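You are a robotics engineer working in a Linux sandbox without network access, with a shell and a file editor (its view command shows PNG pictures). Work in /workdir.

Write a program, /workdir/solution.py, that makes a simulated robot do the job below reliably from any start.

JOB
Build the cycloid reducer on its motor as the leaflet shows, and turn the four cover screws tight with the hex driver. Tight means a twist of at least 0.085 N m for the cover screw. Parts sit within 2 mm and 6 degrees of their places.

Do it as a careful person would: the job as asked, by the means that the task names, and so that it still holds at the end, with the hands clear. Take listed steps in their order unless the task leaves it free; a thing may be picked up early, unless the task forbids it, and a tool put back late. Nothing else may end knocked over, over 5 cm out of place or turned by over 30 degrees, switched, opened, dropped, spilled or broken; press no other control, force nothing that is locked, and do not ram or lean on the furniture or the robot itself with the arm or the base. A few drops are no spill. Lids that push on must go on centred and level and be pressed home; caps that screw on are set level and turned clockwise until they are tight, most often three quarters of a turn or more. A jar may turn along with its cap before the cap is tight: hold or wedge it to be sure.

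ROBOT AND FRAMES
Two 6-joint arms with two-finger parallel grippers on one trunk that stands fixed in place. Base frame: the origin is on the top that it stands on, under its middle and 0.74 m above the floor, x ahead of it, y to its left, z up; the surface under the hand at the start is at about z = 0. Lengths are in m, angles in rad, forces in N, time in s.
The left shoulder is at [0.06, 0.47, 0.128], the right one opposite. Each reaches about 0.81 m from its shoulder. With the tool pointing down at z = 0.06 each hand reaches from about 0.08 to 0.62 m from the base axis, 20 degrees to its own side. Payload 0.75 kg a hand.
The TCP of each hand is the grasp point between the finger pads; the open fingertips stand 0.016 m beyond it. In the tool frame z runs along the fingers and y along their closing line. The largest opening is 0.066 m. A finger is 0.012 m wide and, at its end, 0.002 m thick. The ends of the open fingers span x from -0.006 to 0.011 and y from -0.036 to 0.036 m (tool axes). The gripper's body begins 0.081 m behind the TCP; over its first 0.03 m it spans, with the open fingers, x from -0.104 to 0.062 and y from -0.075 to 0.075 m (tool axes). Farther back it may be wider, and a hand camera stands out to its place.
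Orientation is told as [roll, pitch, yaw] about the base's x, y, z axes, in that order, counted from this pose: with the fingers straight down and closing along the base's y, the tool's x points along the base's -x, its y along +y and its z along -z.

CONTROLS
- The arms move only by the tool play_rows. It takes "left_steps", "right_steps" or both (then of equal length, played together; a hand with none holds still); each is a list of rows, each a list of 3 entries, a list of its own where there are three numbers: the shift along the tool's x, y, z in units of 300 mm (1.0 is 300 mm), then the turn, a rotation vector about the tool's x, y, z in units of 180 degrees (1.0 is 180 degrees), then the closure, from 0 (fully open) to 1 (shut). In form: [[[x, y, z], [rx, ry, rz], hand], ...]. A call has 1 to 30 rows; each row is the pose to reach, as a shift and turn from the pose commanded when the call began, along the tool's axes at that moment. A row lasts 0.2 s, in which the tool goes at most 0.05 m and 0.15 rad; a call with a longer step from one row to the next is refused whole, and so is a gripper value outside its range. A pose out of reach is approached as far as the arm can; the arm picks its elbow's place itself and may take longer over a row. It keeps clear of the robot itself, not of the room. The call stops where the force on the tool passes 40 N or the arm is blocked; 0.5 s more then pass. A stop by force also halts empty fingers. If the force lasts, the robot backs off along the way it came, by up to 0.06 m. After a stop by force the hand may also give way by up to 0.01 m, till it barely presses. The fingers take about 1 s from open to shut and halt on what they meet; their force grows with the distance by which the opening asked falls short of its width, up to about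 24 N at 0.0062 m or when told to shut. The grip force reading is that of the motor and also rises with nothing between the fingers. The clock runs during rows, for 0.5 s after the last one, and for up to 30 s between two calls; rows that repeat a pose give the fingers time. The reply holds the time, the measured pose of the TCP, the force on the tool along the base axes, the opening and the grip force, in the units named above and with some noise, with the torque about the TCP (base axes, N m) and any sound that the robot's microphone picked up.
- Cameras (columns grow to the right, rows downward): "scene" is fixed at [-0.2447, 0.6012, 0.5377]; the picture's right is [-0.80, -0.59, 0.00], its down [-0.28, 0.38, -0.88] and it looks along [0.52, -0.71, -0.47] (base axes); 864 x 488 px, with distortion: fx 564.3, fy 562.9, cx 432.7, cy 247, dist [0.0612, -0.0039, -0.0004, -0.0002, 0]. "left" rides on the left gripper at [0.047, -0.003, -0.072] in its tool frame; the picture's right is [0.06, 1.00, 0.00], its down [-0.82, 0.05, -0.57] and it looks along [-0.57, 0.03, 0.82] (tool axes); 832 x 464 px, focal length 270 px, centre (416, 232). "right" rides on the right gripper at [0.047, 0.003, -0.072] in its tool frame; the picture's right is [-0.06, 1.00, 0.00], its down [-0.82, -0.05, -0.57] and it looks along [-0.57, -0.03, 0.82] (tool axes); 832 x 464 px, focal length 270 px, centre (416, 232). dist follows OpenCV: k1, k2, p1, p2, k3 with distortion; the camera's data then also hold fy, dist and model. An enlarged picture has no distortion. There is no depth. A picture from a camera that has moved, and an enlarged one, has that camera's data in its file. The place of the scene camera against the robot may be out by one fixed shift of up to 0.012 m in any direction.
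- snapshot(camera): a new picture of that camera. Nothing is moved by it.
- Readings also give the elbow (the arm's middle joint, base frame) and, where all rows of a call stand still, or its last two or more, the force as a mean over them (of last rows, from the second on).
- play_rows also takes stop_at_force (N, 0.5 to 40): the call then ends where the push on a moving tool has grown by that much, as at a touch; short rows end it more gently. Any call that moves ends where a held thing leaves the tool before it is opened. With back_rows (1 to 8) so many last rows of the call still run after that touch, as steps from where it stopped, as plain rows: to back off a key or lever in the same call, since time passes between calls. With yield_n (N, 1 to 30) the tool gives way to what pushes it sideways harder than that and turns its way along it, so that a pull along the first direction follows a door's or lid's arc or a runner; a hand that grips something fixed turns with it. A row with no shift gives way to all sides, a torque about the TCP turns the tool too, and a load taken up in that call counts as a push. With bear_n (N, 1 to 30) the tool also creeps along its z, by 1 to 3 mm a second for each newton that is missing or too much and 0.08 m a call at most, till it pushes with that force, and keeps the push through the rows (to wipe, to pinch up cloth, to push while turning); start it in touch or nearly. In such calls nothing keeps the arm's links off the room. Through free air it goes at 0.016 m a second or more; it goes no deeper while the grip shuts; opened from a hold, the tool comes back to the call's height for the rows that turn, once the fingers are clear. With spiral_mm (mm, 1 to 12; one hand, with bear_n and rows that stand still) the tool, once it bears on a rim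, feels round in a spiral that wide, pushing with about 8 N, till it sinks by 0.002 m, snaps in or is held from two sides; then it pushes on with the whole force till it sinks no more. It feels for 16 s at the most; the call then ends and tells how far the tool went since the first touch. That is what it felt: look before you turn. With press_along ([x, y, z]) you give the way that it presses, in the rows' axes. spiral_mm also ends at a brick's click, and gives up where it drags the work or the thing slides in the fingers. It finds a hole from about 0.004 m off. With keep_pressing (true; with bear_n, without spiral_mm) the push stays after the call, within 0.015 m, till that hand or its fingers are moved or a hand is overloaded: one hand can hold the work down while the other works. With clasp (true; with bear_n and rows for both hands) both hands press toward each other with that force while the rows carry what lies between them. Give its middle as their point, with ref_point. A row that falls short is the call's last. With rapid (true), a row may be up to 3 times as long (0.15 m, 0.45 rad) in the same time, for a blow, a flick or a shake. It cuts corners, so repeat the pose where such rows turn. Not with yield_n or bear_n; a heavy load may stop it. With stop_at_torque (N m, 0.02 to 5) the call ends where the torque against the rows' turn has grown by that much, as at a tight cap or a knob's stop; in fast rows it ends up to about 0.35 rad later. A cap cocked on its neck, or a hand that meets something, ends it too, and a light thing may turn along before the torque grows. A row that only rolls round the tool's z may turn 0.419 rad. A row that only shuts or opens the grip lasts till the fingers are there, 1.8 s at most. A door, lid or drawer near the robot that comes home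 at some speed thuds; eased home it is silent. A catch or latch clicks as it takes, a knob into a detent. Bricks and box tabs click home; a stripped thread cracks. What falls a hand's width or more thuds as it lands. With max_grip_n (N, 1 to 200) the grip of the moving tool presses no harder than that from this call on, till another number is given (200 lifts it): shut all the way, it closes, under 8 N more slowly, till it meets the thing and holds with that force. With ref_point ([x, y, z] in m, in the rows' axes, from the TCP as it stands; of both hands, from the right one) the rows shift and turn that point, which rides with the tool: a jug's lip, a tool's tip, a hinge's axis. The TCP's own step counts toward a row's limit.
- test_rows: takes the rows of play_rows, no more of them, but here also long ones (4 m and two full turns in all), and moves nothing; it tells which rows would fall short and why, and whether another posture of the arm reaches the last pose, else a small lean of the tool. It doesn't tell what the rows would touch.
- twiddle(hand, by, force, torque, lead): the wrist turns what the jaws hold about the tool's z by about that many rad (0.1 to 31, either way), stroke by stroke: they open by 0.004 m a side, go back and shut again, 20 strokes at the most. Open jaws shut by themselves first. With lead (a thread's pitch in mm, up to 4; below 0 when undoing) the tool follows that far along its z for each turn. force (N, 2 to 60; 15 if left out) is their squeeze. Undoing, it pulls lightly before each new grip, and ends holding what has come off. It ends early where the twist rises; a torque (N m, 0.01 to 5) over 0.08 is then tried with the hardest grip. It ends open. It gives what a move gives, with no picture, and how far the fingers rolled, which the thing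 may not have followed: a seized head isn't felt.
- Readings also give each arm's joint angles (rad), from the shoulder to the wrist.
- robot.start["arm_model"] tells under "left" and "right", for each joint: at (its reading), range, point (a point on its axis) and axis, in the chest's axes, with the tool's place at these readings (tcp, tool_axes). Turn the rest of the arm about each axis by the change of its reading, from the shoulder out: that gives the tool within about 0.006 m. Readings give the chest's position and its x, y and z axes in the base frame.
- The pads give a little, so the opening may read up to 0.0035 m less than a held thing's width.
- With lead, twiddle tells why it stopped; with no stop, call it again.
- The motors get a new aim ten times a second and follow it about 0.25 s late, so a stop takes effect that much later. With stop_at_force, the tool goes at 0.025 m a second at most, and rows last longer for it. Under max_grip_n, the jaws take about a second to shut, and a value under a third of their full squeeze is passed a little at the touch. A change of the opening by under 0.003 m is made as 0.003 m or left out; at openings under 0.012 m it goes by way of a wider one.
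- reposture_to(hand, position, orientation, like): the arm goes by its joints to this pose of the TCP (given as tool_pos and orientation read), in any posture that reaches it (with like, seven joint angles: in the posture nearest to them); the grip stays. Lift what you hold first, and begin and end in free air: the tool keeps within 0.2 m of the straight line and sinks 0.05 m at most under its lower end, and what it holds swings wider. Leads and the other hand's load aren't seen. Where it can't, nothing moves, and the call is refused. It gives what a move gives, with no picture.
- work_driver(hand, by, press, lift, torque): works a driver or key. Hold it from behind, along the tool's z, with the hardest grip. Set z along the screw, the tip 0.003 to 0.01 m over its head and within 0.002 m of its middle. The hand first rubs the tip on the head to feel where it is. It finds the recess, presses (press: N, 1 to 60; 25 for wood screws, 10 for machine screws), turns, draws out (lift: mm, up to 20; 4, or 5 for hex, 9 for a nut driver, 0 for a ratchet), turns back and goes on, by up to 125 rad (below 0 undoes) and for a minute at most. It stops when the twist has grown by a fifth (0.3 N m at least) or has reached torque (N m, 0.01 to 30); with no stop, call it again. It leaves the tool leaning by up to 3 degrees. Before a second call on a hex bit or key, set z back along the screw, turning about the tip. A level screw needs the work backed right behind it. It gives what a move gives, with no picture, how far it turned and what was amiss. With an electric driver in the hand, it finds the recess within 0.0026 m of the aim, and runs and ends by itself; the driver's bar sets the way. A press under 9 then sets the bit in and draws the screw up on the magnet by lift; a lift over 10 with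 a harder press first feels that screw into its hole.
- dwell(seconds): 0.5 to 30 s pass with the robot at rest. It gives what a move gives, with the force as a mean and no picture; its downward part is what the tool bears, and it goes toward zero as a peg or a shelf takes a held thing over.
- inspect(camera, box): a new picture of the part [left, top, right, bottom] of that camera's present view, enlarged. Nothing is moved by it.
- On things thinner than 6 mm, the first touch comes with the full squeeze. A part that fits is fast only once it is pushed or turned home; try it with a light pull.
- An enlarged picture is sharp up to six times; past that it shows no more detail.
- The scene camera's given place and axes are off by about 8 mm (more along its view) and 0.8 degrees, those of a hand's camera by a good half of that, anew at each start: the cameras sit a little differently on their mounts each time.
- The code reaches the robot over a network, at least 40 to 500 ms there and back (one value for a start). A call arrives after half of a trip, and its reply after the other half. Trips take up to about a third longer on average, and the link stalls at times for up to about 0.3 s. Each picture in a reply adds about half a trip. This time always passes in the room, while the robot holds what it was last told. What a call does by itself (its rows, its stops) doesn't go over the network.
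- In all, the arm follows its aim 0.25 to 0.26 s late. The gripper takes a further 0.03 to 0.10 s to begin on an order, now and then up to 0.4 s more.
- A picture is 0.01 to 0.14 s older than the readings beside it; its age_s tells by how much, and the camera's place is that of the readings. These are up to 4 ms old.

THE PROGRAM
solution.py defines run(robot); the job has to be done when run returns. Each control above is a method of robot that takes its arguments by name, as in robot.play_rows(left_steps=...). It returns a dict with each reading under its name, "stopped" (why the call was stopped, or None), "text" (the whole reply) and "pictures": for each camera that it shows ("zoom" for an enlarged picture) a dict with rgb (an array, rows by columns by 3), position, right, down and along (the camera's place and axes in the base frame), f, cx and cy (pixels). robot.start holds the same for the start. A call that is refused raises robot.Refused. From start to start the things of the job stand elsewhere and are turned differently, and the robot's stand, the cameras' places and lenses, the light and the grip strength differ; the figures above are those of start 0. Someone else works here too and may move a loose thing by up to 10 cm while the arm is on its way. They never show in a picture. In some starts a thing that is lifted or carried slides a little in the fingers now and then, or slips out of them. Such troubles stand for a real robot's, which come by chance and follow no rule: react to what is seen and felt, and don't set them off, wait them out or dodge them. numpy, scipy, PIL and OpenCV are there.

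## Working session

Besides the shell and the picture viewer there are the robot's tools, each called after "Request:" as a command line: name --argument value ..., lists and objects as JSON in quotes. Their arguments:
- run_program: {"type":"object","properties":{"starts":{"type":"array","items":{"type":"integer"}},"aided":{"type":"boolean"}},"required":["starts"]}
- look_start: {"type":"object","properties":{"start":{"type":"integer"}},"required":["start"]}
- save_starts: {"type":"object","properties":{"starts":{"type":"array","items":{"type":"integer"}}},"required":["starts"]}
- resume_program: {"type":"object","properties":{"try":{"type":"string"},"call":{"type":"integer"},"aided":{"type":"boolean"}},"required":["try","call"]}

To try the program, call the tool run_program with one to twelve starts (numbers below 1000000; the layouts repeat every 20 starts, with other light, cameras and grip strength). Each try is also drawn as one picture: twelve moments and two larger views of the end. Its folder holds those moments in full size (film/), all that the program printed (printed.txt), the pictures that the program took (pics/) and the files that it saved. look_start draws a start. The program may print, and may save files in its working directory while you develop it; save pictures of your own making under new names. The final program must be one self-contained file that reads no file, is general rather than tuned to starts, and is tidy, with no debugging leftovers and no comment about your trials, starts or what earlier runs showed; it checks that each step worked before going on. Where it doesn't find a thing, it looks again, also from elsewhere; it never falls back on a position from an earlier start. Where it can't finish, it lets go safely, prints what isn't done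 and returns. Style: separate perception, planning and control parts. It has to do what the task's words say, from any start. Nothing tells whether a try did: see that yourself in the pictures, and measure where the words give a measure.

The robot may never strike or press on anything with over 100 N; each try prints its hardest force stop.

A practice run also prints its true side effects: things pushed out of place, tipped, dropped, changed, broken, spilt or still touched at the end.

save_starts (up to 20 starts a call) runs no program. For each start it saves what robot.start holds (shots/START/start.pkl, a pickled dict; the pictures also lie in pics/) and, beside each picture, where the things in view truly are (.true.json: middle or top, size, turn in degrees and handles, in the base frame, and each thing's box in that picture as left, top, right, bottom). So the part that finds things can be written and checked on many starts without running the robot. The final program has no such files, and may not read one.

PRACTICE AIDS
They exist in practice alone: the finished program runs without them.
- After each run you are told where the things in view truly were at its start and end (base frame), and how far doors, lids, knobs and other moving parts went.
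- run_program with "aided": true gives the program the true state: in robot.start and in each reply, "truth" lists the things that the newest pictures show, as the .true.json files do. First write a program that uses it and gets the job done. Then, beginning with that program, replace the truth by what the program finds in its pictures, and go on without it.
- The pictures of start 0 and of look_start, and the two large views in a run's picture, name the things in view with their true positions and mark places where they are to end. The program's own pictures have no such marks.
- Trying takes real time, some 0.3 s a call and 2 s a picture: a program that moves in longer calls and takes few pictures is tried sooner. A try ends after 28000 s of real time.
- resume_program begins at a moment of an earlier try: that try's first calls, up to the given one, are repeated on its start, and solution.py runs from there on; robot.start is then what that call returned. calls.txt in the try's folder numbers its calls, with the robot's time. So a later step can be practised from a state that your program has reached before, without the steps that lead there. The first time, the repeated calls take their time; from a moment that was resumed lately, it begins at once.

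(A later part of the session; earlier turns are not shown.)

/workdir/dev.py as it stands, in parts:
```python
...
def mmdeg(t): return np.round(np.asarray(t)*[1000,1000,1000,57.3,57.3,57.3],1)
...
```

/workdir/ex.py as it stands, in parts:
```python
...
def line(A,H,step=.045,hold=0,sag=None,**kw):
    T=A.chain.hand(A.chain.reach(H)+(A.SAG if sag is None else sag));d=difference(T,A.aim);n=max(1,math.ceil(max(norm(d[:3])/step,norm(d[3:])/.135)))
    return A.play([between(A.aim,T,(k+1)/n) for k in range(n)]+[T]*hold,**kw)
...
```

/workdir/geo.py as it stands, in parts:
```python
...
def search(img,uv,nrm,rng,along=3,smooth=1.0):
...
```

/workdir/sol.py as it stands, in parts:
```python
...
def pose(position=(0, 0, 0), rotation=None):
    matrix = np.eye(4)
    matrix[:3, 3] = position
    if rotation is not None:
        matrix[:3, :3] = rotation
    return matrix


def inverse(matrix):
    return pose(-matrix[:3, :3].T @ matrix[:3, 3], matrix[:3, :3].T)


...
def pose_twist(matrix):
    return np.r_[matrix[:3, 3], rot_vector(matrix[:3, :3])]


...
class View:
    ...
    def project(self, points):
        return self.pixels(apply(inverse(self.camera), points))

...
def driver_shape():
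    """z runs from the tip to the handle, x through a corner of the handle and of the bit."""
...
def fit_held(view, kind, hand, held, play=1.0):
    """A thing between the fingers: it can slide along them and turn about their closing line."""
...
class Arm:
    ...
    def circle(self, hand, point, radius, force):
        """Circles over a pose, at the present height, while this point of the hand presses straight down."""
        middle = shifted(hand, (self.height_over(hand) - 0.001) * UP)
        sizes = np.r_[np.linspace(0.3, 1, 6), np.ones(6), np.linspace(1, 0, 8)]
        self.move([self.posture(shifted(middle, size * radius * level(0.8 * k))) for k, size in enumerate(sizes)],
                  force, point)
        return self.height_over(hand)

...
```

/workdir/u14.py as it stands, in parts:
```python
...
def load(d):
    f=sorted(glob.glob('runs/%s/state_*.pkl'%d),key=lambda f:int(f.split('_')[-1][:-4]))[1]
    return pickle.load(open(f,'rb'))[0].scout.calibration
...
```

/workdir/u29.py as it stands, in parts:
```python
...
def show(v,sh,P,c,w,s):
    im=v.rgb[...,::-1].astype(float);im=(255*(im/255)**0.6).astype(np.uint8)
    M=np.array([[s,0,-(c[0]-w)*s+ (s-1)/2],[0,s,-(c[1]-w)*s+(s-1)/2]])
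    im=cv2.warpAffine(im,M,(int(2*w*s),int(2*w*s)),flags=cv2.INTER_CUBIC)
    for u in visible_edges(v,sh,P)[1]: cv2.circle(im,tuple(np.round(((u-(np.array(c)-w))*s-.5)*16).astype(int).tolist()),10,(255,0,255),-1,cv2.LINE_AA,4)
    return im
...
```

```bash
cd /workdir; grep -v "held_driver\|sink\|circle" runs/055_start7/log.txt | cut -c1-170 | head -110
```

```text
[713 0s] tighten ===== 4 left
[716 992s]  116_fallen_driver 0.64/608 [ 0.8 -0.5 -0.4 -0.1  0.   0.1] true-err [-4.5 -2.9 -0.4] tilt 0 0.1s
[716 992s]  take right driver at [ 281. -208.   67.] lean 36 cost 0.0
[719 998s]   117_resting_driver 0.66/307 [-0.6  0.8 -0.5  0.3  0.1 -0. ] true-err [-5.1 -2.1 -0.9] tilt 0 0.1s
[742 1024s]   lower -> [-0.7 -0.9  0.6  0.  -0.   0. ] F[-1.5, -3.9, 0.5]
[744 1027s]  take -> w 26.0
[749 1035s]  120_assembly 0.83/113 [ 0.4 -0.   0.9 -0.5  0.2 -0.1]  0.3s
[750 1035s]  121_seated_screw 0.80/193 [-0.3 -0.1  5.4  0.2 -0.6  0. ] true-err [-3.4 -2.2 -0.3] tilt 0 0.1s
[756 1044s]  peck yaw 114 ([3]) miss [0. 0.] tip [ 0.5  0.8 -3.8] in top [264.7  70.3 104.6] T [0.105] held [-0.  -0.1 -0.1 -0.1  0.   0.3] [-0.8 -0.1]
[757 1046s]  turn -> 100 tip [-0.8 -0.5 -3.7]  w 26.0
[763 1055s]  peck yaw 164 ([1]) miss [0. 0.] tip [-0.   1.   0.2] OUT top [264.7  70.3 104.6] T [0.105] held [-0.5 -0.9  0.2 -0.7  0.4  0.6] [-0.5 -0.9]
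[769 1063s]  peck yaw 160 ([-3]) miss [0. 0.] tip [0.4 0.3 0.1] OUT top [264.7  70.3 104.5] T [0.105] held [-0.5 -1.3  0.2 -1.   0.3  0.6] [-0.5 -1.3]
[774 1066s]  127_assembly 0.78/162 [ 0.1  0.1  1.1 -0.5  0.3 -0.1]  0.4s
[775 1066s]  128_seated_screw 0.81/193 [-0.3 -0.1  5.2  0.2 -0.6  0. ] true-err [-3.7 -2.1 -0.2] tilt 0 0.1s
[780 1074s]  peck yaw 162 ([-1]) miss [1. 0.] tip [ 0.1  1.  -0.3] OUT top [264.5  70.4 104.8] T [0.105] held [-0.5 -1.3  0.3 -1.1  0.3  0.4] [-0.5 -1.3]
[787 1082s]  peck yaw 158 ([0]) miss [-0.8  0.7] tip [-0.4  1.  -3.8] in top [264.3  70.9 104.6] T [0.105] held [-1.1 -0.3  0.3 -0.2  0.7  0.3] [-0.6 -1.5]
[788 1084s]  turn -> 100 tip [ 0.  -0.7 -3.6]  w 26.0
[794 1094s]  peck yaw 164 ([-1]) miss [0. 0.] tip [-0.6  1.2  0.1] OUT top [264.3  70.9 104.5] T [0.105] held [ 0.3 -3.   0.7 -2.3 -0.3  0.4] [ 0.3 -3. ]
[800 1101s]  peck yaw 160 ([4]) miss [0. 0.] tip [0.3 0.2 0.2] OUT top [264.3  70.9 104.5] T [0.105] held [ 0.3 -3.   0.7 -2.3 -0.3  0.5] [ 0.3 -3. ]
[805 1105s]  135_assembly 0.74/223 [ 0.1  0.2  0.8 -0.5  0.3 -0. ]  0.4s
[806 1105s]  136_seated_screw 0.84/193 [-0.3 -0.1  5.2  0.1 -0.5  0. ] true-err [-3.7 -2.1 -0.4] tilt 0 0.1s
[811 1112s]  peck yaw 163 ([7]) miss [1. 0.] tip [1.2 1.3 0.1] OUT top [264.2  70.9 104.6] T [0.105] held [ 0.2 -2.9  0.7 -2.3 -0.2  0.5] [ 0.2 -2.9]
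[817 1120s]  peck yaw 159 ([3]) miss [-0.8  0.7] tip [-2.1  2.  -0.1] OUT top [264.2  70.9 104.6] T [0.105] held [-0.  -2.4  0.7 -2.  -0.3 -0.5] [-0.  -2.4]
[822 1124s]  140_assembly 0.73/209 [ 0.2 -0.   1.  -0.5  0.2 -0.1]  0.4s
[823 1124s]  141_seated_screw 0.81/193 [-0.2 -0.1  5.1  0.2 -0.5  0. ] true-err [-3.6 -2.2 -0.4] tilt 0 0.1s
[828 1131s]  peck yaw 161 ([5]) miss [ 0.1 -1.2] tip [ 0.3 -0.5 -0.1] OUT top [264.4  70.8 104.6] T [0.105] held [-0.1 -2.3  0.7 -1.8  0.1  0.6] [-0.1 -2.3]
[834 1139s]  peck yaw 157 ([1]) miss [0.8 1. ] tip [ 1.7  1.8 -0.1] OUT top [264.4  70.8 104.5] T [0.105] held [-0.2 -2.3  0.7 -1.8  0.1  0.5] [-0.2 -2.3]
[839 1142s]  145_assembly 0.74/200 [ 0.2  0.1  1.  -0.5  0.3 -0. ]  0.4s
[840 1142s]  146_seated_screw 0.81/193 [-0.2 -0.1  5.1  0.1 -0.5  0. ] true-err [-3.6 -2.2 -0.3] tilt 0 0.1s
[846 1150s]  peck yaw 149 ([2]) miss [-1.4 -0.2] tip [-0.2 -1.3 -3.8] in top [264.3  70.1 104.6] T [0.105] held [-0.4 -2.   0.7 -1.5  0.3  0.6] [-0.7 -1.8]
[847 1152s]  turn -> 100 tip [-1.  -0.8 -3.6]  w 26.0
[854 1161s]  peck yaw 164 ([2]) miss [0. 0.] tip [-0.3  0.8 -3.3] in top [264.2  70.5 104.5] T [0.105] held [ 0.4 -3.7  0.8 -2.9 -0.4  0.8] [ 1.  -4.6]
[855 1164s]  turn -> 100 tip [ 1.8  0.6 -3.8]  w 26.0
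[861 1174s]  peck yaw 164 ([1]) miss [0. 0.] tip [ 0.7  0.3 -0. ] OUT top [264.2  70.5 104.3] T [0.104] held [ 0.8 -4.2  1.2 -3.4 -0.8  0.6] [ 0.8 -4.2]
[868 1182s]  peck yaw 160 ([3]) miss [0. 0.] tip [ 0.  -1.  -3.8] in top [264.2  70.  104.2] T [0.104] held [ 0.8 -4.3  1.2 -3.5 -0.7  0.9] [-0.2 -3.2]
[869 1185s]  turn -> 100 tip [ 0.5  0.  -3.9]  w 26.0
[875 1194s]  peck yaw 164 ([-1]) miss [0. 0.] tip [ 0.5  1.  -0. ] OUT top [264.2  70.  104. ] T [0.104] held [ 0.4 -3.7  1.6 -3.  -0.4  0.7] [ 0.4 -3.7]
[882 1201s]  peck yaw 160 ([2]) miss [0. 0.] tip [ 0.2 -0.9 -2.8] in top [264.3  69.6 104.2] T [0.104] held [ 0.4 -3.9  1.6 -3.1 -0.4  0.5] [-0.4 -3.8]
[883 1204s]  turn -> 100 tip [ 0.9  0.4 -3.1]  w 26.0
[890 1213s]  peck yaw 164 ([0]) miss [0. 0.] tip [-0.2  1.7 -3.5] in top [264.2  70.5 104.1] T [0.104] held [ 0.1 -3.7  1.9 -3.1 -0.2  0.7] [ 0.7 -5.1]
[891 1216s]  turn -> 100 tip [ 1.6  0.3 -3.8]  w 26.0
[898 1225s]  peck yaw 164 ([3]) miss [0. 0.] tip [ 0.   0.9 -3.8] in top [264.2  70.9 103.8] T [0.104] held [ 0.7 -4.6  2.1 -3.7 -0.7  0.6] [ 1.1 -5.2]
[899 1228s]  turn -> 100 tip [ 1.9  0.3 -3.9]  w 26.0
[905 1237s]  peck yaw 164 ([1]) miss [0. 0.] tip [ 0.9 -0.8  0.1] OUT top [264.2  70.9 103.7] T [0.104] held [ 1.6 -5.3  2.5 -4.3 -1.4  0.8] [ 1.6 -5.3]
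[912 1245s]  peck yaw 160 ([3]) miss [0. 0.] tip [-0.   0.2 -3.6] in top [264.2  71.  103.7] T [0.104] held [ 1.6 -5.2  2.5 -4.3 -1.3  0.8] [ 1.7 -5.4]
[913 1248s]  turn -> 100 tip [ 2.5  0.9 -3.7]  w 26.0
[919 1258s]  peck yaw 164 ([0]) miss [0. 0.] tip [ 1.   0.9 -0. ] OUT top [264.2  71.  103.5] T [0.104] held [ 2.3 -6.   2.7 -4.9 -2.   0.7] [ 2.3 -6. ]
[925 1266s]  peck yaw 160 ([-4]) miss [0. 0.] tip [0.5 0.4 0. ] OUT top [264.2  71.  103.5] T [0.104] held [ 2.3 -6.   2.7 -4.9 -2.   0.8] [ 2.3 -6. ]
[930 1269s]  167_assembly 0.64/381 [-0.   0.4  0.3 -0.3  0.3 -0.2]  0.4s
[931 1269s]  168_seated_screw 0.81/193 [-0.1 -0.1  4.   0.1 -0.4  0. ] true-err [-3.6 -1.8 -0.9] tilt 0 0.1s
[936 1277s]  peck yaw 159 ([-5]) miss [1. 0.] tip [1.6 0.4 0.3] OUT top [264.1  71.4 103.1] T [0.104] held [ 2.1 -5.8  2.7 -4.7 -1.8  0.8] [ 2.1 -5.8]
[942 1285s]  peck yaw 155 ([-9]) miss [-0.8  0.7] tip [-0.6  1.4  0.5] OUT top [264.1  71.4 103.1] T [0.104] held [ 2.1 -5.8  2.7 -4.7 -1.7  0.9] [ 2.1 -5.8]
[947 1288s]  172_assembly 0.59/377 [-0.2  0.2  0.9 -0.3  0.3 -0.1]  0.4s
[948 1288s]  173_seated_screw 0.79/193 [-0.1 -0.1  4.   0.  -0.4  0. ] true-err [-3.8 -1.9 -0.5] tilt 0 0.1s
[954 1297s]  peck yaw 108 ([1]) miss [ 0.1 -1.2] tip [ 0.8 -1.  -3.9] in top [264.4  70.7 103.3] T [0.104] held [ 2.  -5.6  2.7 -4.6 -1.6  0.8] [ 2.1 -5.9]
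[955 1298s]  turn -> 97 tip [ 2.   0.8 -3.6]  w 26.0
[961 1308s]  peck yaw 161 ([1]) miss [0. 0.] tip [ 0.7 -0.1 -0. ] OUT top [264.4  70.7 103.3] T [0.104] held [ 1.6 -5.5  3.2 -4.6 -1.4  0.8] [ 1.6 -5.5]
[967 1315s]  peck yaw 157 ([-3]) miss [0. 0.] tip [0.6 1.4 0.1] OUT top [264.4  70.7 103.3] T [0.104] held [ 1.6 -5.7  3.3 -4.9 -1.4  1.2] [ 1.6 -5.7]
[972 1319s]  179_assembly 0.65/275 [ 0.1  0.4  0.8 -0.5  0.3 -0.1]  0.4s
[973 1319s]  180_seated_screw 0.83/193 [-0.2 -0.1  4.   0.2 -0.4  0. ] true-err [-3.5 -1.8 -0.7] tilt 0 0.1s
[978 1328s]  peck yaw 108 ([8]) miss [1. 0.] tip [ 2.6  0.7 -0.2] OUT top [264.6  70.8 103.3] T [0.104] held [ 0.9 -4.3  3.1 -3.6 -0.8  0.7] [ 0.9 -4.3]
[984 1338s]  peck yaw 164 ([4]) miss [-0.8  0.7] tip [-0.7  1.1 -0.1] OUT top [264.6  70.8 103.3] T [0.104] held [-0.4 -2.5  3.1 -2.2  0.2  0.6] [-0.4 -2.5]
[989 1341s]  184_assembly 0.74/210 [ 0.1  0.3  0.7 -0.4  0.3 -0. ]  0.4s
[990 1341s]  185_seated_screw 0.82/193 [-0.3 -0.1  4.   0.1 -0.6  0. ] true-err [-3.7 -2.  -0.8] tilt 0 0.1s
[995 1349s]  peck yaw 161 ([1]) miss [ 0.1 -1.2] tip [ 0.7 -0.3  0.1] OUT top [264.4  70.7 103.2] T [0.104] held [-0.3 -2.5  3.1 -2.1  0.2  0.7] [-0.3 -2.5]
[1001 1357s]  peck yaw 157 ([-3]) miss [0.8 1. ] tip [ 0.7  1.8 -0.2] OUT top [264.4  70.7 103.2] T [0.104] held [-0.4 -2.5  3.1 -2.1  0.2  0.5] [-0.4 -2.5]
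[1006 1361s]  189_assembly 0.83/82 [ 0.3 -0.   1.2 -0.4  0.4 -0.2]  0.4s
[1007 1361s]  190_seated_screw 0.84/193 [ 0.1  0.2  5.4 -0.5 -0.2  0. ] true-err [-3.7 -2.2  0.1] tilt 0 0.1s
[1013 1369s]  peck yaw 161 ([6]) miss [-1.4 -0.2] tip [-0.1 -0.5 -4.7] in top [264.4  70.2 103.4] T [0.104] held [-0.7 -1.7  3.2 -1.6  0.3  0.1] [-0.8 -2. ]
[1014 1373s]  turn -> 66 tip [ 0.1 -0.5 -3.9]  w 26.0
[1021 1384s]  peck yaw 190 ([1]) miss [0. 0.] tip [-1.   1.  -3.3] in top [263.9  70.8 103.2] T [0.103] held [-0.2 -2.8  3.3 -2.5 -0.1 -0. ] [ 0.1 -2.9]
[1022 1388s]  turn -> 66 tip [ 1.8 -0.8 -4. ]  w 26.0
[1028 1399s]  peck yaw 190 ([-1]) miss [0. 0.] tip [ 0.1  0.4 -0.1] OUT top [263.9  70.8 102.9] T [0.103] held [ 0.1 -3.1  3.8 -2.7 -0.3  0.2] [ 0.1 -3.1]
[1035 1407s]  peck yaw 186 ([2]) miss [0. 0.] tip [-0.2  0.6 -3.7] in top [263.7  71.  102.8] T [0.103] held [ 0.1 -3.   3.8 -2.7 -0.3  0.2] [ 0.4 -3.3]
[1036 1411s]  turn -> 66 tip [ 2.5 -1.  -3.9]  w 26.0
[1042 1422s]  peck yaw 190 ([-3]) miss [0. 0.] tip [-1.   0.7 -0. ] OUT top [263.7  71.  102.4] T [0.103] held [ 0.1 -2.8  4.5 -2.5 -0.3  0.2] [ 0.1 -2.8]
[1048 1430s]  peck yaw 186 ([-7]) miss [0. 0.] tip [0.4 0.3 0.2] OUT top [263.7  71.  102.4] T [0.103] held [ 0.  -2.4  4.5 -2.2 -0.2  0.2] [ 0.  -2.4]
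[1053 1434s]  201_assembly 0.73/218 [ 0.3  0.1  1.1 -0.5  0.3 -0. ]  0.4s
[1054 1434s]  202_seated_screw 0.84/193 [-0.3 -0.1  3.   0.1 -0.5  0. ] true-err [-3.6 -2.1 -0.4] tilt 0 0.1s
[1060 1442s]  peck yaw 133 ([-1]) miss [1. 0.] tip [ 0.6 -1.4 -3.7] in top [264.1  70.4 102.5] T [0.103] held [ 0.  -2.6  4.4 -2.3 -0.1  0.6] [-0.8 -1.6]
[1061 1444s]  turn -> 100 tip [ 0.2 -0.6 -3.7]  w 26.0
[1068 1454s]  peck yaw 164 ([2]) miss [0. 0.] tip [-0.   0.5 -3.9] in top [264.1  70.6 102.2] T [0.103] held [ 0.2 -3.1  4.6 -2.7 -0.3  0.6] [ 0.1 -3.3]
[1069 1457s]  turn -> 100 tip [ 0.8 -0.2 -3.7]  w 26.0
[1075 1466s]  peck yaw 164 ([-2]) miss [0. 0.] tip [-0.4  0.6  0.1] OUT top [264.1  70.6 102.1] T [0.102] held [ 0.4 -3.6  4.9 -3.1 -0.5  0.5] [ 0.4 -3.6]
[1082 1474s]  peck yaw 160 ([3]) miss [0. 0.] tip [-0.   1.1 -2.4] in top [264.1  71.2 102.4] T [0.102] held [ 0.4 -3.6  4.9 -3.1 -0.5  0.7] [ 0.6 -4.1]
[1083 1477s]  turn -> 100 tip [ 3.   0.7 -2.9]  w 26.0
[1090 1486s]  peck yaw 164 ([3]) miss [0. 0.] tip [ 0.  -0.  -3.8] in top [264.1  71.2 102.1] T [0.102] held [ 0.8 -3.8  5.2 -3.4 -0.9  0.7] [ 1.2 -4.3]
[1091 1489s]  turn -> 100 tip [ 1.8  0.1 -4.1]  w 26.0
[1097 1498s]  peck yaw 164 ([0]) miss [0. 0.] tip [ 1.2  0.3 -0.1] OUT top [264.1  71.2 102. ] T [0.102] held [ 1.4 -4.4  5.5 -3.9 -1.3  0.7] [ 1.4 -4.4]
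[1103 1506s]  peck yaw 160 ([-4]) miss [0. 0.] tip [ 0.   0.4 -0.2] OUT top [264.1  71.2 102. ] T [0.102] held [ 1.3 -4.2  5.5 -3.7 -1.2  0.6] [ 1.3 -4.2]
[1108 1509s]  215_assembly 0.64/351 [ 0.   0.5  0.6 -0.4  0.3 -0.1]  0.4s
[1109 1509s]  216_seated_screw 0.83/193 [-0.2 -0.1  2.6  0.1 -0.5  0. ] true-err [-3.7 -1.8 -0.2] tilt 0 0.1s
[1114 1517s]  peck yaw 162 ([-2]) miss [1. 0.] tip [ 1.8  0.8 -0.2] OUT top [264.   71.5 101.8] T [0.102] held [ 1.4 -4.6  5.5 -4.  -1.3  0.8] [ 1.4 -4.6]
[1120 1525s]  peck yaw 158 ([-6]) miss [-0.8  0.7] tip [ 0.1  1.3 -0. ] OUT top [264.   71.5 101.8] T [0.102] held [ 1.3 -4.7  5.6 -4.1 -1.3  0.6] [ 1.3 -4.7]
[1125 1528s]  220_assembly 0.65/365 [-0.1  0.5  0.3 -0.3  0.3 -0.1]  0.3s
[1126 1528s]  221_seated_screw 0.81/193 [-0.2 -0.2  2.6  0.1 -0.6  0. ] true-err [-3.9 -1.8 -0.4] tilt 0 0.1s
[1131 1535s]  peck yaw 161 ([-1]) miss [ 0.1 -1.2] tip [ 1.3 -1.7  0.2] OUT top [263.8  71.5 101.6] T [0.102] held [ 1.3 -4.7  5.6 -4.1 -1.2  0.8] [ 1.3 -4.7]
[1137 1543s]  peck yaw 157 ([-5]) miss [0.8 1. ] tip [2.4 1.2 0.1] OUT top [263.8  71.5 101.6] T [0.102] held [ 1.2 -4.6  5.6 -4.  -1.2  0.6] [ 1.2 -4.6]
[1142 1546s]  225_assembly 0.63/345 [ 0.   0.3  0.6 -0.4  0.3 -0.1]  0.4s
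[1143 1546s]  226_seated_screw 0.84/193 [-0.1 -0.1  2.7  0.2 -0.6  0. ] true-err [-3.6 -1.9 -0.1] tilt 0 0.1s
[1148 1554s]  peck yaw 162 ([0]) miss [-1.4 -0.2] tip [-1.2  0.5 -0.5] OUT top [264.1  71.3 101.9] T [0.102] held [ 1.1 -4.5  5.5 -4.  -1.1  0.8] [ 1.1 -4.5]
[1154 1562s]  peck yaw 158 ([6]) miss [ 1.3 -0.8] tip [ 1.   0.3 -0. ] OUT top [264.1  71.3 101.9] T [0.102] held [ 1.1 -4.6  5.6 -4.  -1.1  0.6] [ 1.1 -4.6]
[1159 1565s]  230_assembly 0.63/322 [ 0.2  0.1  1.1 -0.5  0.2 -0.2]  0.4s
[1160 1565s]  231_seated_screw 0.83/193 [-0.1 -0.2  2.6  0.3 -0.5  0. ] true-err [-3.4 -2.   0.1] tilt 0 0.1s
[1165 1573s]  peck yaw 152 ([0]) miss [-0.4  1.5] tip [ 0.1  1.5 -0.5] OUT top [264.3  71.3 102.1] T [0.102] held [ 0.9 -4.1  5.6 -3.6 -0.9  0.7] [ 0.9 -4.1]
[1171 1581s]  peck yaw 148 ([1]) miss [0. 0.] tip [ 0.5  1.2 -0.5] OUT top [264.3  71.3 102.1] T [0.102] held [ 0.9 -4.2  5.6 -3.6 -0.8  0.7] [ 0.9 -4.2]
[1176 1584s]  235_assembly 0.64/345 [-0.   0.4  0.7 -0.3  0.3 -0.1]  0.4s
[1177 1584s]  236_seated_screw 0.81/193 [-0.1 -0.1  2.5  0.1 -0.5  0. ] true-err [-3.7 -1.8 -0.1] tilt 0 0.1s
[1182 1592s]  peck yaw 147 ([0]) miss [0. 0.] tip [-0.1  1.3 -0.3] OUT top [264.   71.5 101.9] T [0.102] held [ 0.7 -4.3  5.7 -3.8 -0.8  0.8] [ 0.7 -4.3]
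[1188 1599s]  peck yaw 143 ([-4]) miss [1. 0.] tip [ 0.5  0.9 -0.2] OUT top [264.   71.5 101.9] T [0.102] held [ 0.6 -3.9  5.9 -3.5 -0.7  0.5] [ 0.6 -3.9]
```

```bash
cd /workdir && grep -v "held_driver\|sink\|circle\|peck\|turn ->\|_assembly\|seated_screw" runs/055_start7/log.txt | cut -c1-170 | tail -n +6 | head -70; cat > u35.py <<'E'
import re,sys,numpy as np,cv2
rows=[];seg=0
for l in open(sys.argv[1]):
    if 'take ->' in l or 'tighten' in l: seg+=1
    m=re.search(r'peck yaw (\d+) \(\[(.*?)\]\) miss \[(.*?)\] tip \[(.*?)\] (\w+) top \[(.*?)\].*held \[(.*?)\] \[(.*?)\]',l)
    if m:
        v=lambda s:np.array(s.split(),float);yaw=float(m[1]);miss,tip,top,h0,h1=v(m[3]),v(m[4]),v(m[6]),v(m[7]),v(m[8]);ok=m[5]=='in'
        t0=top[:2]-(.5*tip[:2] if ok else 0);rows.append((seg,yaw,ok,*(t0+miss),*(t0+tip[:2]),tip[2]))
R=np.array(rows);ims=[]
for s in np.unique(R[:,0]):
    r=R[R[:,0]==s];c=np.round(np.median(r[:,3:5],0));im=np.full((400,400,3),255,np.uint8);P=lambda p:(int(200+50*(p[0]-c[0])),int(200-50*(p[1]-c[1])))
    for k in range(0,400,50): im[k]=220;im[:,k]=220
    for q in r:
        if q[2]: cv2.circle(im,P(q[3:5]),4,(0,160,0),-1);cv2.circle(im,P(q[5:7]),4,(255,0,0),1)
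        else: cv2.line(im,P(q[3:5]),P(q[5:7]),(180,180,255));cv2.circle(im,P(q[5:7]),3,(0,0,255),-1)
    cv2.putText(im,'%s n%d hit %.2f yaw %d'%(c,len(r),r[:,2].mean(),np.median(r[:,1])),(5,15),0,.5,(0,0,0));ims.append(im)
while len(ims)%3: ims.append(ims[0]*0)
cv2.imwrite('v/m.png',np.vstack([np.hstack(ims[k:k+3]) for k in range(0,len(ims),3)]))
E
python3 u35.py runs/055_start7/log.txt
```

```text
[744 1027s]  take -> w 26.0
[1273 1718s]  stow 
[1275 1727s]   insert right lean 32
[1282 1734s]    lower -> [ 0.4  0.5 40.8  0.  -0.5  0.6] F[0.4, 4.7, 17.1]
[1292 1751s]    lower -> [-0.6  0.8 40.7 -0.1 -0.4  0.6] F[-1.8, -1.6, 15.1]
[1302 1768s]    lower -> [-0.4  0.3 40.6 -0.3 -0.1  1. ] F[-0.9, 2.9, 17.6]
[1312 1785s]    lower -> [ 0.3  0.7 40.7 -0.1 -0.1  0.5] F[0.1, 4.4, 16.7]
[1322 1802s]    lower -> [-0.2  0.2 40.6 -0.1 -0.2  0.4] F[-3.4, -1.7, 16.1]
[1332 1820s]    lower -> [-0.2  0.2 40.8 -0.4 -0.1  0.9] F[0.0, 3.4, 17.4]
[1342 1836s]    lower -> [-0.8  0.7 40.7  0.2 -0.4  0.9] F[-1.0, 4.9, 17.4]
[1352 1854s]    lower -> [ 0.2  0.9 40.6 -0.1 -0.3  0.8] F[-1.9, 2.6, 17.6]
[1362 1871s]    lower -> [-0.9  0.3 40.7 -0.1 -0.5  0.8] F[-1.3, 4.1, 17.0]
[1365 1881s] TROUBLE Trouble('the driver does not go in')
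[1366 1883s] tighten ===== 4 left
[1366 1883s]  stow 
[1367 1884s]   insert right lean 35
[1374 1891s]    lower -> [-0.3 -0.1 40.5 -0.2 -0.3  1. ] F[0.1, 4.0, 16.4]
[1384 1908s]    lower -> [-0.7  0.8 40.5 -0.4  0.1  0.8] F[-0.8, 3.2, 16.8]
[1394 1925s]    lower -> [-0.4  0.8 40.8 -0.2 -0.1  0.7] F[-0.2, 2.7, 15.0]
[1404 1942s]    lower -> [-0.3  0.5 40.7 -0.3 -0.1  0.4] F[-0.8, 4.5, 15.9]
[1414 1959s]    lower -> [-0.2  0.7 40.6 -0.1 -0.1  0.5] F[-2.5, -0.6, 13.0]
[1424 1976s]    lower -> [-0.4  0.9 40.4 -0.  -0.2  1. ] F[-1.7, 5.4, 16.9]
[1434 1993s]    lower -> [-0.6 -0.5 40.7 -0.2 -0.   0.7] F[-1.7, 3.8, 15.2]
[1456 2024s]    lower -> [ 0.4 -0.2 -0.1  0.1 -0.  -0.1] F[-0.1, 2.0, 3.3]
[1460 2028s]   279_seated_driver 0.64/280 [-0.2  0.2  0.2  0.2  0.1 -0. ] true-err [-5.3 -1.9 -0.7] tilt 0 0.0s
[1463 2034s]  280_fallen_driver 0.69/605 [ 0.7 -0.6  0.2 -0.5 -0.2  0.1] true-err [-4.6 -2.4 -0.4] tilt 0 0.1s
[1463 2034s]  take right driver at [ 280. -207.   67.] lean 36 cost 0.0
[1466 2040s]   281_resting_driver 0.71/311 [-0.   0.3 -0.3  0.  -0.2 -0.1] true-err [-4.6 -2.1 -0.7] tilt 0 0.1s
[1489 2066s]   lower -> [ 0.8 -0.9 -0.9  0.1 -0.  -0.3] F[-3.2, -1.8, 0.0]
[1491 2069s]  take -> w 26.0
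[1569 2173s]   TEXT play_rows stopped in row 3 (right hand): the torque grew by the amount asked; the commanded pose is now the measured one
[1571 2179s]  resists -> False w 26.0
[1852 2557s] tighten ===== 3 left
[1852 2557s]  stow 
[1853 2561s]   insert right lean 23
[1860 2568s]    lower -> [ 0.3  4.  40.8  1.  -0.3 -0.5] F[1.7, 3.4, 13.7]
[1870 2586s]    lower -> [-0.7  3.1 40.   0.8 -0.1 -0.3] F[0.4, -1.2, 10.7]
[1883 2605s]    lower -> [-0.4  0.7  2.9  0.2  0.1  0.1] F[0.0, -1.6, 9.4]
[1887 2609s]   388_seated_driver 0.23/534 [ 0.5  0.4 -0.5 -1.   0.7 -0.3] true-err [-5.1 -2.7 -1.2] tilt 2 0.0s
[1887 2609s] TROUBLE Trouble('the driver is not on its seat')
[1889 2612s] tighten ===== 3 left
[1892 2616s]  389_fallen_driver 0.64/594 [ 1.7 -0.9 -1.5 -0.6  0.5 -5.4] true-err [-4.4 -3.4  0.7] tilt 2 0.1s
[1892 2616s]  take right driver at [ 282. -207.   68.] lean 36 cost 0.0
[1895 2623s]   390_resting_driver 0.65/302 [ 0.7  1.1 -1.3 -0.3  0.1 -0.2] true-err [-3.7 -2.2 -0.6] tilt 2 0.1s
[1917 2649s]   lower -> [-0.5  0.8  1.5  0.1 -0.3 -0. ] F[2.0, 1.5, 3.4]
[1919 2653s]  take -> w 26.0
[2237 3096s]  stow 
[2238 3101s]   insert right lean 33
[2245 3108s]    lower -> [-0.8 -0.5 40.7  0.5  0.3 -0.4] F[4.2, 0.1, 20.1]
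[2258 3127s]    lower -> [-1.1 -1.7 -0.3 -0.3  0.3  0. ] F[1.8, 0.5, 8.0]
[2262 3132s]   474_seated_driver 0.27/365 [-0.1 -1.   0.8  0.4 -0.5 -2.9] true-err [-2.8 -2.2  0.3] tilt 0 0.0s
[2262 3132s] TROUBLE Trouble('the driver is not on its seat')
[2263 3133s] tighten ===== 3 left
[2266 3140s]  475_fallen_driver 0.68/587 [-0.3 -0.3  0.5  1.  -0.9  0. ] true-err [-4.2 -3.3 -0.2] tilt 0 0.1s
[2266 3140s]  take right driver at [ 281. -208.   67.] lean 36 cost 0.0
[2269 3144s]   476_resting_driver 0.74/318 [-0.1  0.4 -0.6  0.1  0.1 -0.2] true-err [-4.3 -2.9 -0.8] tilt 0 0.1s
[2292 3171s]   lower -> [-0.1  0.9  0.8  0.1 -0.1 -0.3] F[0.5, -0.8, 1.6]
[2294 3174s]  take -> w 26.0
[2433 3380s]  stow 
[2434 3382s]   TEXT play_rows stopped in row 4 (right hand): the force on the tool passed its limit at 40 N (the readings are from after the stop); the commanded pose is 
[2434 3382s] TROUBLE Stopped('stopped in row 4 (right hand): the force on the tool passed its limit at 40 N (the readings are from after the stop); the commanded pose is 
```

View /workdir/v/m.png

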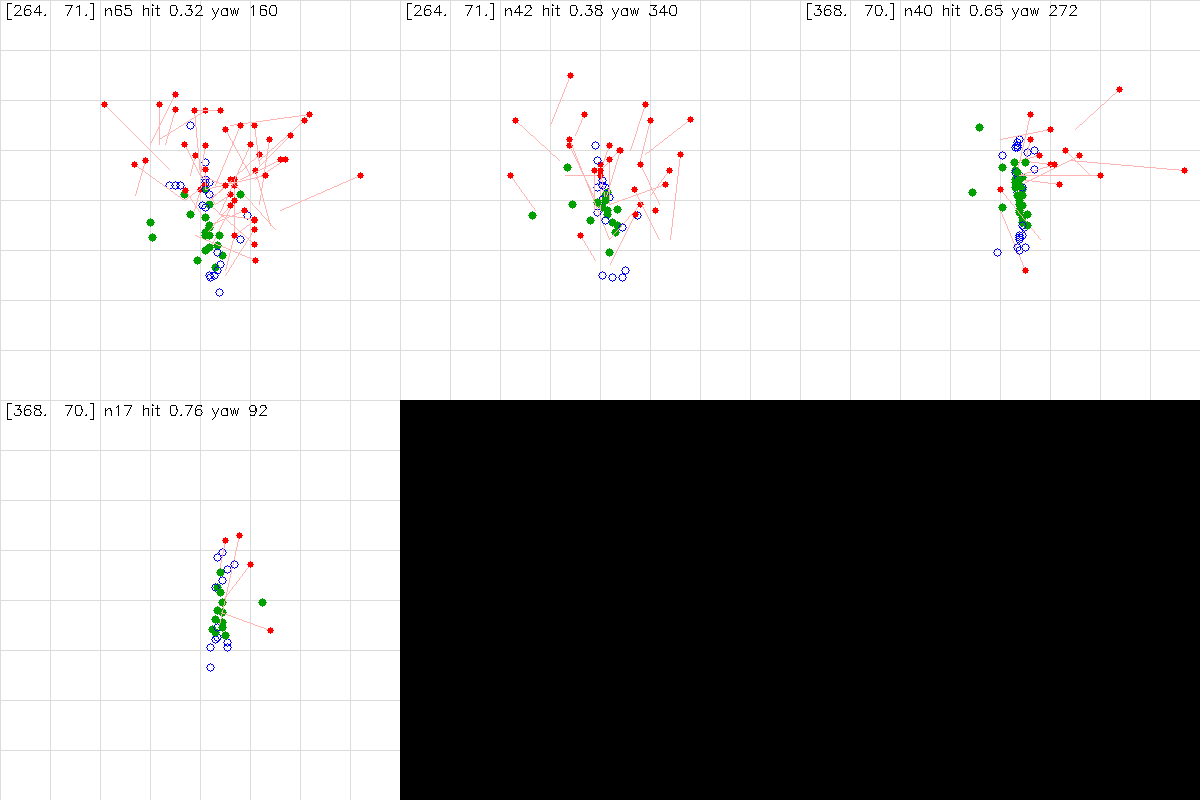

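```bash
cd /workdir && cat > u36.py <<'E'
from u29 import *
D='runs/055_start7/fits/'
fs=[f for f in sorted(glob.glob(D+'*held_driver.pkl'))]
def notip(z=9):
    s=driver_shape();k=s.points[:,2]>z*MM;s.points,s.tangents=s.points[k],s.tangents[k];return s
S0=DRIVER.shape;S1=notip();ims=[];H0=None
for f in fs[2:40]:
    n,a,k,P,tr=pickle.load(open(f,'rb'));v,_,hand,held,play=a
    if H0 is None: H0=held
    out=[]
    for sh in (S0,S1):
        DRIVER.shape=sh;r=fit_held(v,DRIVER,hand,held,1);h=inverse(hand)@r.pose;out.append('%.2f %s tip %s'%(r.share,mmdeg(pose_twist(inverse(H0)@h))[:3],r.pose[:3,3]*1000))
    print(f[-19:-16],*out)
    if len(ims)<18: ims.append(show(v,S0,P,v.project(P[:3,3]),22,5))
cv2.imwrite('v/m.png',np.vstack([np.hstack(ims[k:k+6]) for k in (0,6,12)]))
E
python3 u36.py
```

```text
122 0.70 [-0.4 -0.3  0.3] tip [265.2  71.1 101. ] 0.74 [-0.9  0.4  0.3] tip [264.7  70.3 100.9]
123 0.74 [-0.4 -0.8  0.3] tip [264.8  72.3 119. ] 0.70 [-0.5 -0.7  0.3] tip [264.9  72.2 119. ]
124 0.72 [-0.5 -1.1  0.4] tip [265.1  71.1 119.8] 0.68 [-0.6 -0.9  0.4] tip [265.2  70.8 119.8]
125 0.77 [-0.5 -1.2  0.3] tip [264.9  70.1 118.2] 0.72 [-0.6 -1.   0.3] tip [265.   69.9 118.2]
126 0.76 [-0.5 -1.2  0.4] tip [260.6  37.  125.9] 0.68 [ 0.1 -2.3  0.5] tip [260.3  38.3 126. ]
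129 0.72 [-1.  -0.1  0.4] tip [264.9  70.6 120.2] 0.66 [-0.8 -0.5  0.4] tip [264.8  71.1 120.2]
130 0.68 [-0.5 -1.3  0.7] tip [264.1  71.3 101. ] 0.71 [-1.  -0.7  0.6] tip [264.2  70.5 100.9]
131 0.74 [ 0.3 -2.8  0.8] tip [265.   71.4 119.5] 0.70 [ 1.  -3.6  1. ] tip [264.5  72.3 119.7]
132 0.72 [ 0.3 -2.8  0.8] tip [264.9  71.8 118.3] 0.68 [ 1.  -3.7  1. ] tip [264.5  72.9 118.5]
133 0.74 [ 0.3 -2.9  0.8] tip [265.2  70.6 117.7] 0.70 [ 1.4 -4.6  1.2] tip [264.7  72.6 118. ]
134 0.76 [ 0.3 -2.8  0.8] tip [261.1  36.4 124.6] 0.70 [ 1.1 -4.2  1.1] tip [260.7  37.9 124.9]
137 0.73 [-0.1 -2.2  0.8] tip [266.5  70.9 117.7] 0.67 [ 1.3 -4.1  1.2] tip [265.6  73.1 118. ]
138 0.73 [-0.1 -2.2  0.8] tip [263.9  71.8 117.2] 0.70 [ 1.3 -4.5  1.3] tip [263.2  74.4 117.5]
139 0.77 [-0.1 -2.1  0.8] tip [260.7  36.1 123.1] 0.71 [ 1.3 -4.4  1.2] tip [259.9  38.7 123.4]
142 0.75 [-0.1 -2.2  0.8] tip [267.6  72.1 119.2] 0.68 [ 1.3 -4.5  1.3] tip [266.9  74.7 119.7]
143 0.76 [-0.4 -1.9  0.8] tip [266.1  70.7 118.9] 0.68 [ 1.2 -4.4  1.3] tip [265.5  73.6 119.3]
144 0.77 [-0.4 -1.9  0.8] tip [259.8  35.6 126. ] 0.73 [-0.5 -1.8  0.8] tip [259.8  35.5 126. ]
147 0.70 [-0.7 -1.6  0.8] tip [264.2  69.5 100.9] 0.73 [-0.5 -2.   0.8] tip [264.2  69.9 100.9]
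148 0.73 [ 0.5 -3.6  0.9] tip [263.9  72.1 119.6] 0.68 [ 0.6 -3.7  1. ] tip [263.9  72.3 119.6]
149 0.70 [ 1.  -4.4  1.2] tip [264.1  70.8 101.1] 0.75 [ 1.5 -5.2  1.4] tip [263.8  71.8 101.2]
150 0.72 [ 0.9 -4.   1.3] tip [265.   70.6 121. ] 0.69 [ 1.5 -5.1  1.6] tip [264.6  71.9 121.3]
151 0.75 [ 0.9 -4.1  1.3] tip [265.7  70.4 117.5] 0.73 [ 1.5 -5.2  1.5] tip [265.3  71.5 117.7]
152 0.68 [ 0.6 -4.3  1.7] tip [264.   71.  100.6] 0.73 [ 1.3 -5.5  2. ] tip [263.8  72.4 100.8]
153 0.73 [ 0.4 -3.6  1.7] tip [263.8  69.6 118.1] 0.68 [ 1.2 -4.9  2. ] tip [263.2  71.  118.4]
154 0.71 [ 0.4 -3.7  1.8] tip [263.9  70.8 119.8] 0.70 [ 1.4 -5.3  2.1] tip [263.3  72.6 120.1]
155 0.67 [-0.3 -3.6  2.5] tip [264.4  69.1 101.2] 0.71 [ 1.5 -6.5  2.5] tip [263.8  72.5 101. ]
156 0.70 [ 0.1 -3.6  2. ] tip [263.9  70.3 117.2] 0.67 [ 1.  -5.   2.3] tip [263.2  71.8 117.4]
157 0.70 [ 0.7 -4.9  2.3] tip [264.1  71.3 100.5] 0.75 [ 1.5 -6.2  2.7] tip [263.7  72.8 100.8]
158 0.71 [ 0.7 -4.4  2.2] tip [264.8  70.  118.3] 0.65 [ 1.4 -5.6  2.5] tip [264.3  71.2 118.5]
159 0.71 [ 1.1 -5.   2.6] tip [264.2  71.3 100.2] 0.73 [ 1.7 -6.1  2.9] tip [263.9  72.5 100.4]
160 0.72 [ 1.6 -5.1  2.6] tip [265.3  70.  119.4] 0.68 [ 2.1 -5.9  2.8] tip [265.   70.8 119.5]
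161 0.75 [ 1.6 -5.1  2.6] tip [264.8  70.2 119.2] 0.74 [ 2.2 -6.   2.9] tip [264.4  71.2 119.4]
162 0.71 [ 1.8 -5.2  2.7] tip [264.1  71.1 100.1] 0.72 [ 2.2 -6.   2.9] tip [264.   72.1 100.2]
163 0.72 [ 2.3 -5.8  2.9] tip [264.   70.6 117.9] 0.70 [ 2.7 -6.4  3. ] tip [263.7  71.3 118. ]
164 0.76 [ 2.3 -5.9  2.8] tip [265.2  72.2 117.8] 0.73 [ 2.6 -6.3  3. ] tip [265.1  72.7 117.9]
165 0.75 [ 2.1 -5.6  2.9] tip [264.4  71.  117.1] 0.73 [ 2.6 -6.3  3. ] tip [264.1  71.8 117.2]
166 0.80 [ 2.2 -5.6  2.8] tip [258.6  35.8 125.1] 0.78 [ 2.6 -6.3  3. ] tip [258.4  36.6 125.2]
169 0.75 [ 2.1 -5.7  2.9] tip [265.4  71.6 117.7] 0.73 [ 2.5 -6.4  3.1] tip [265.2  72.5 117.8]
```

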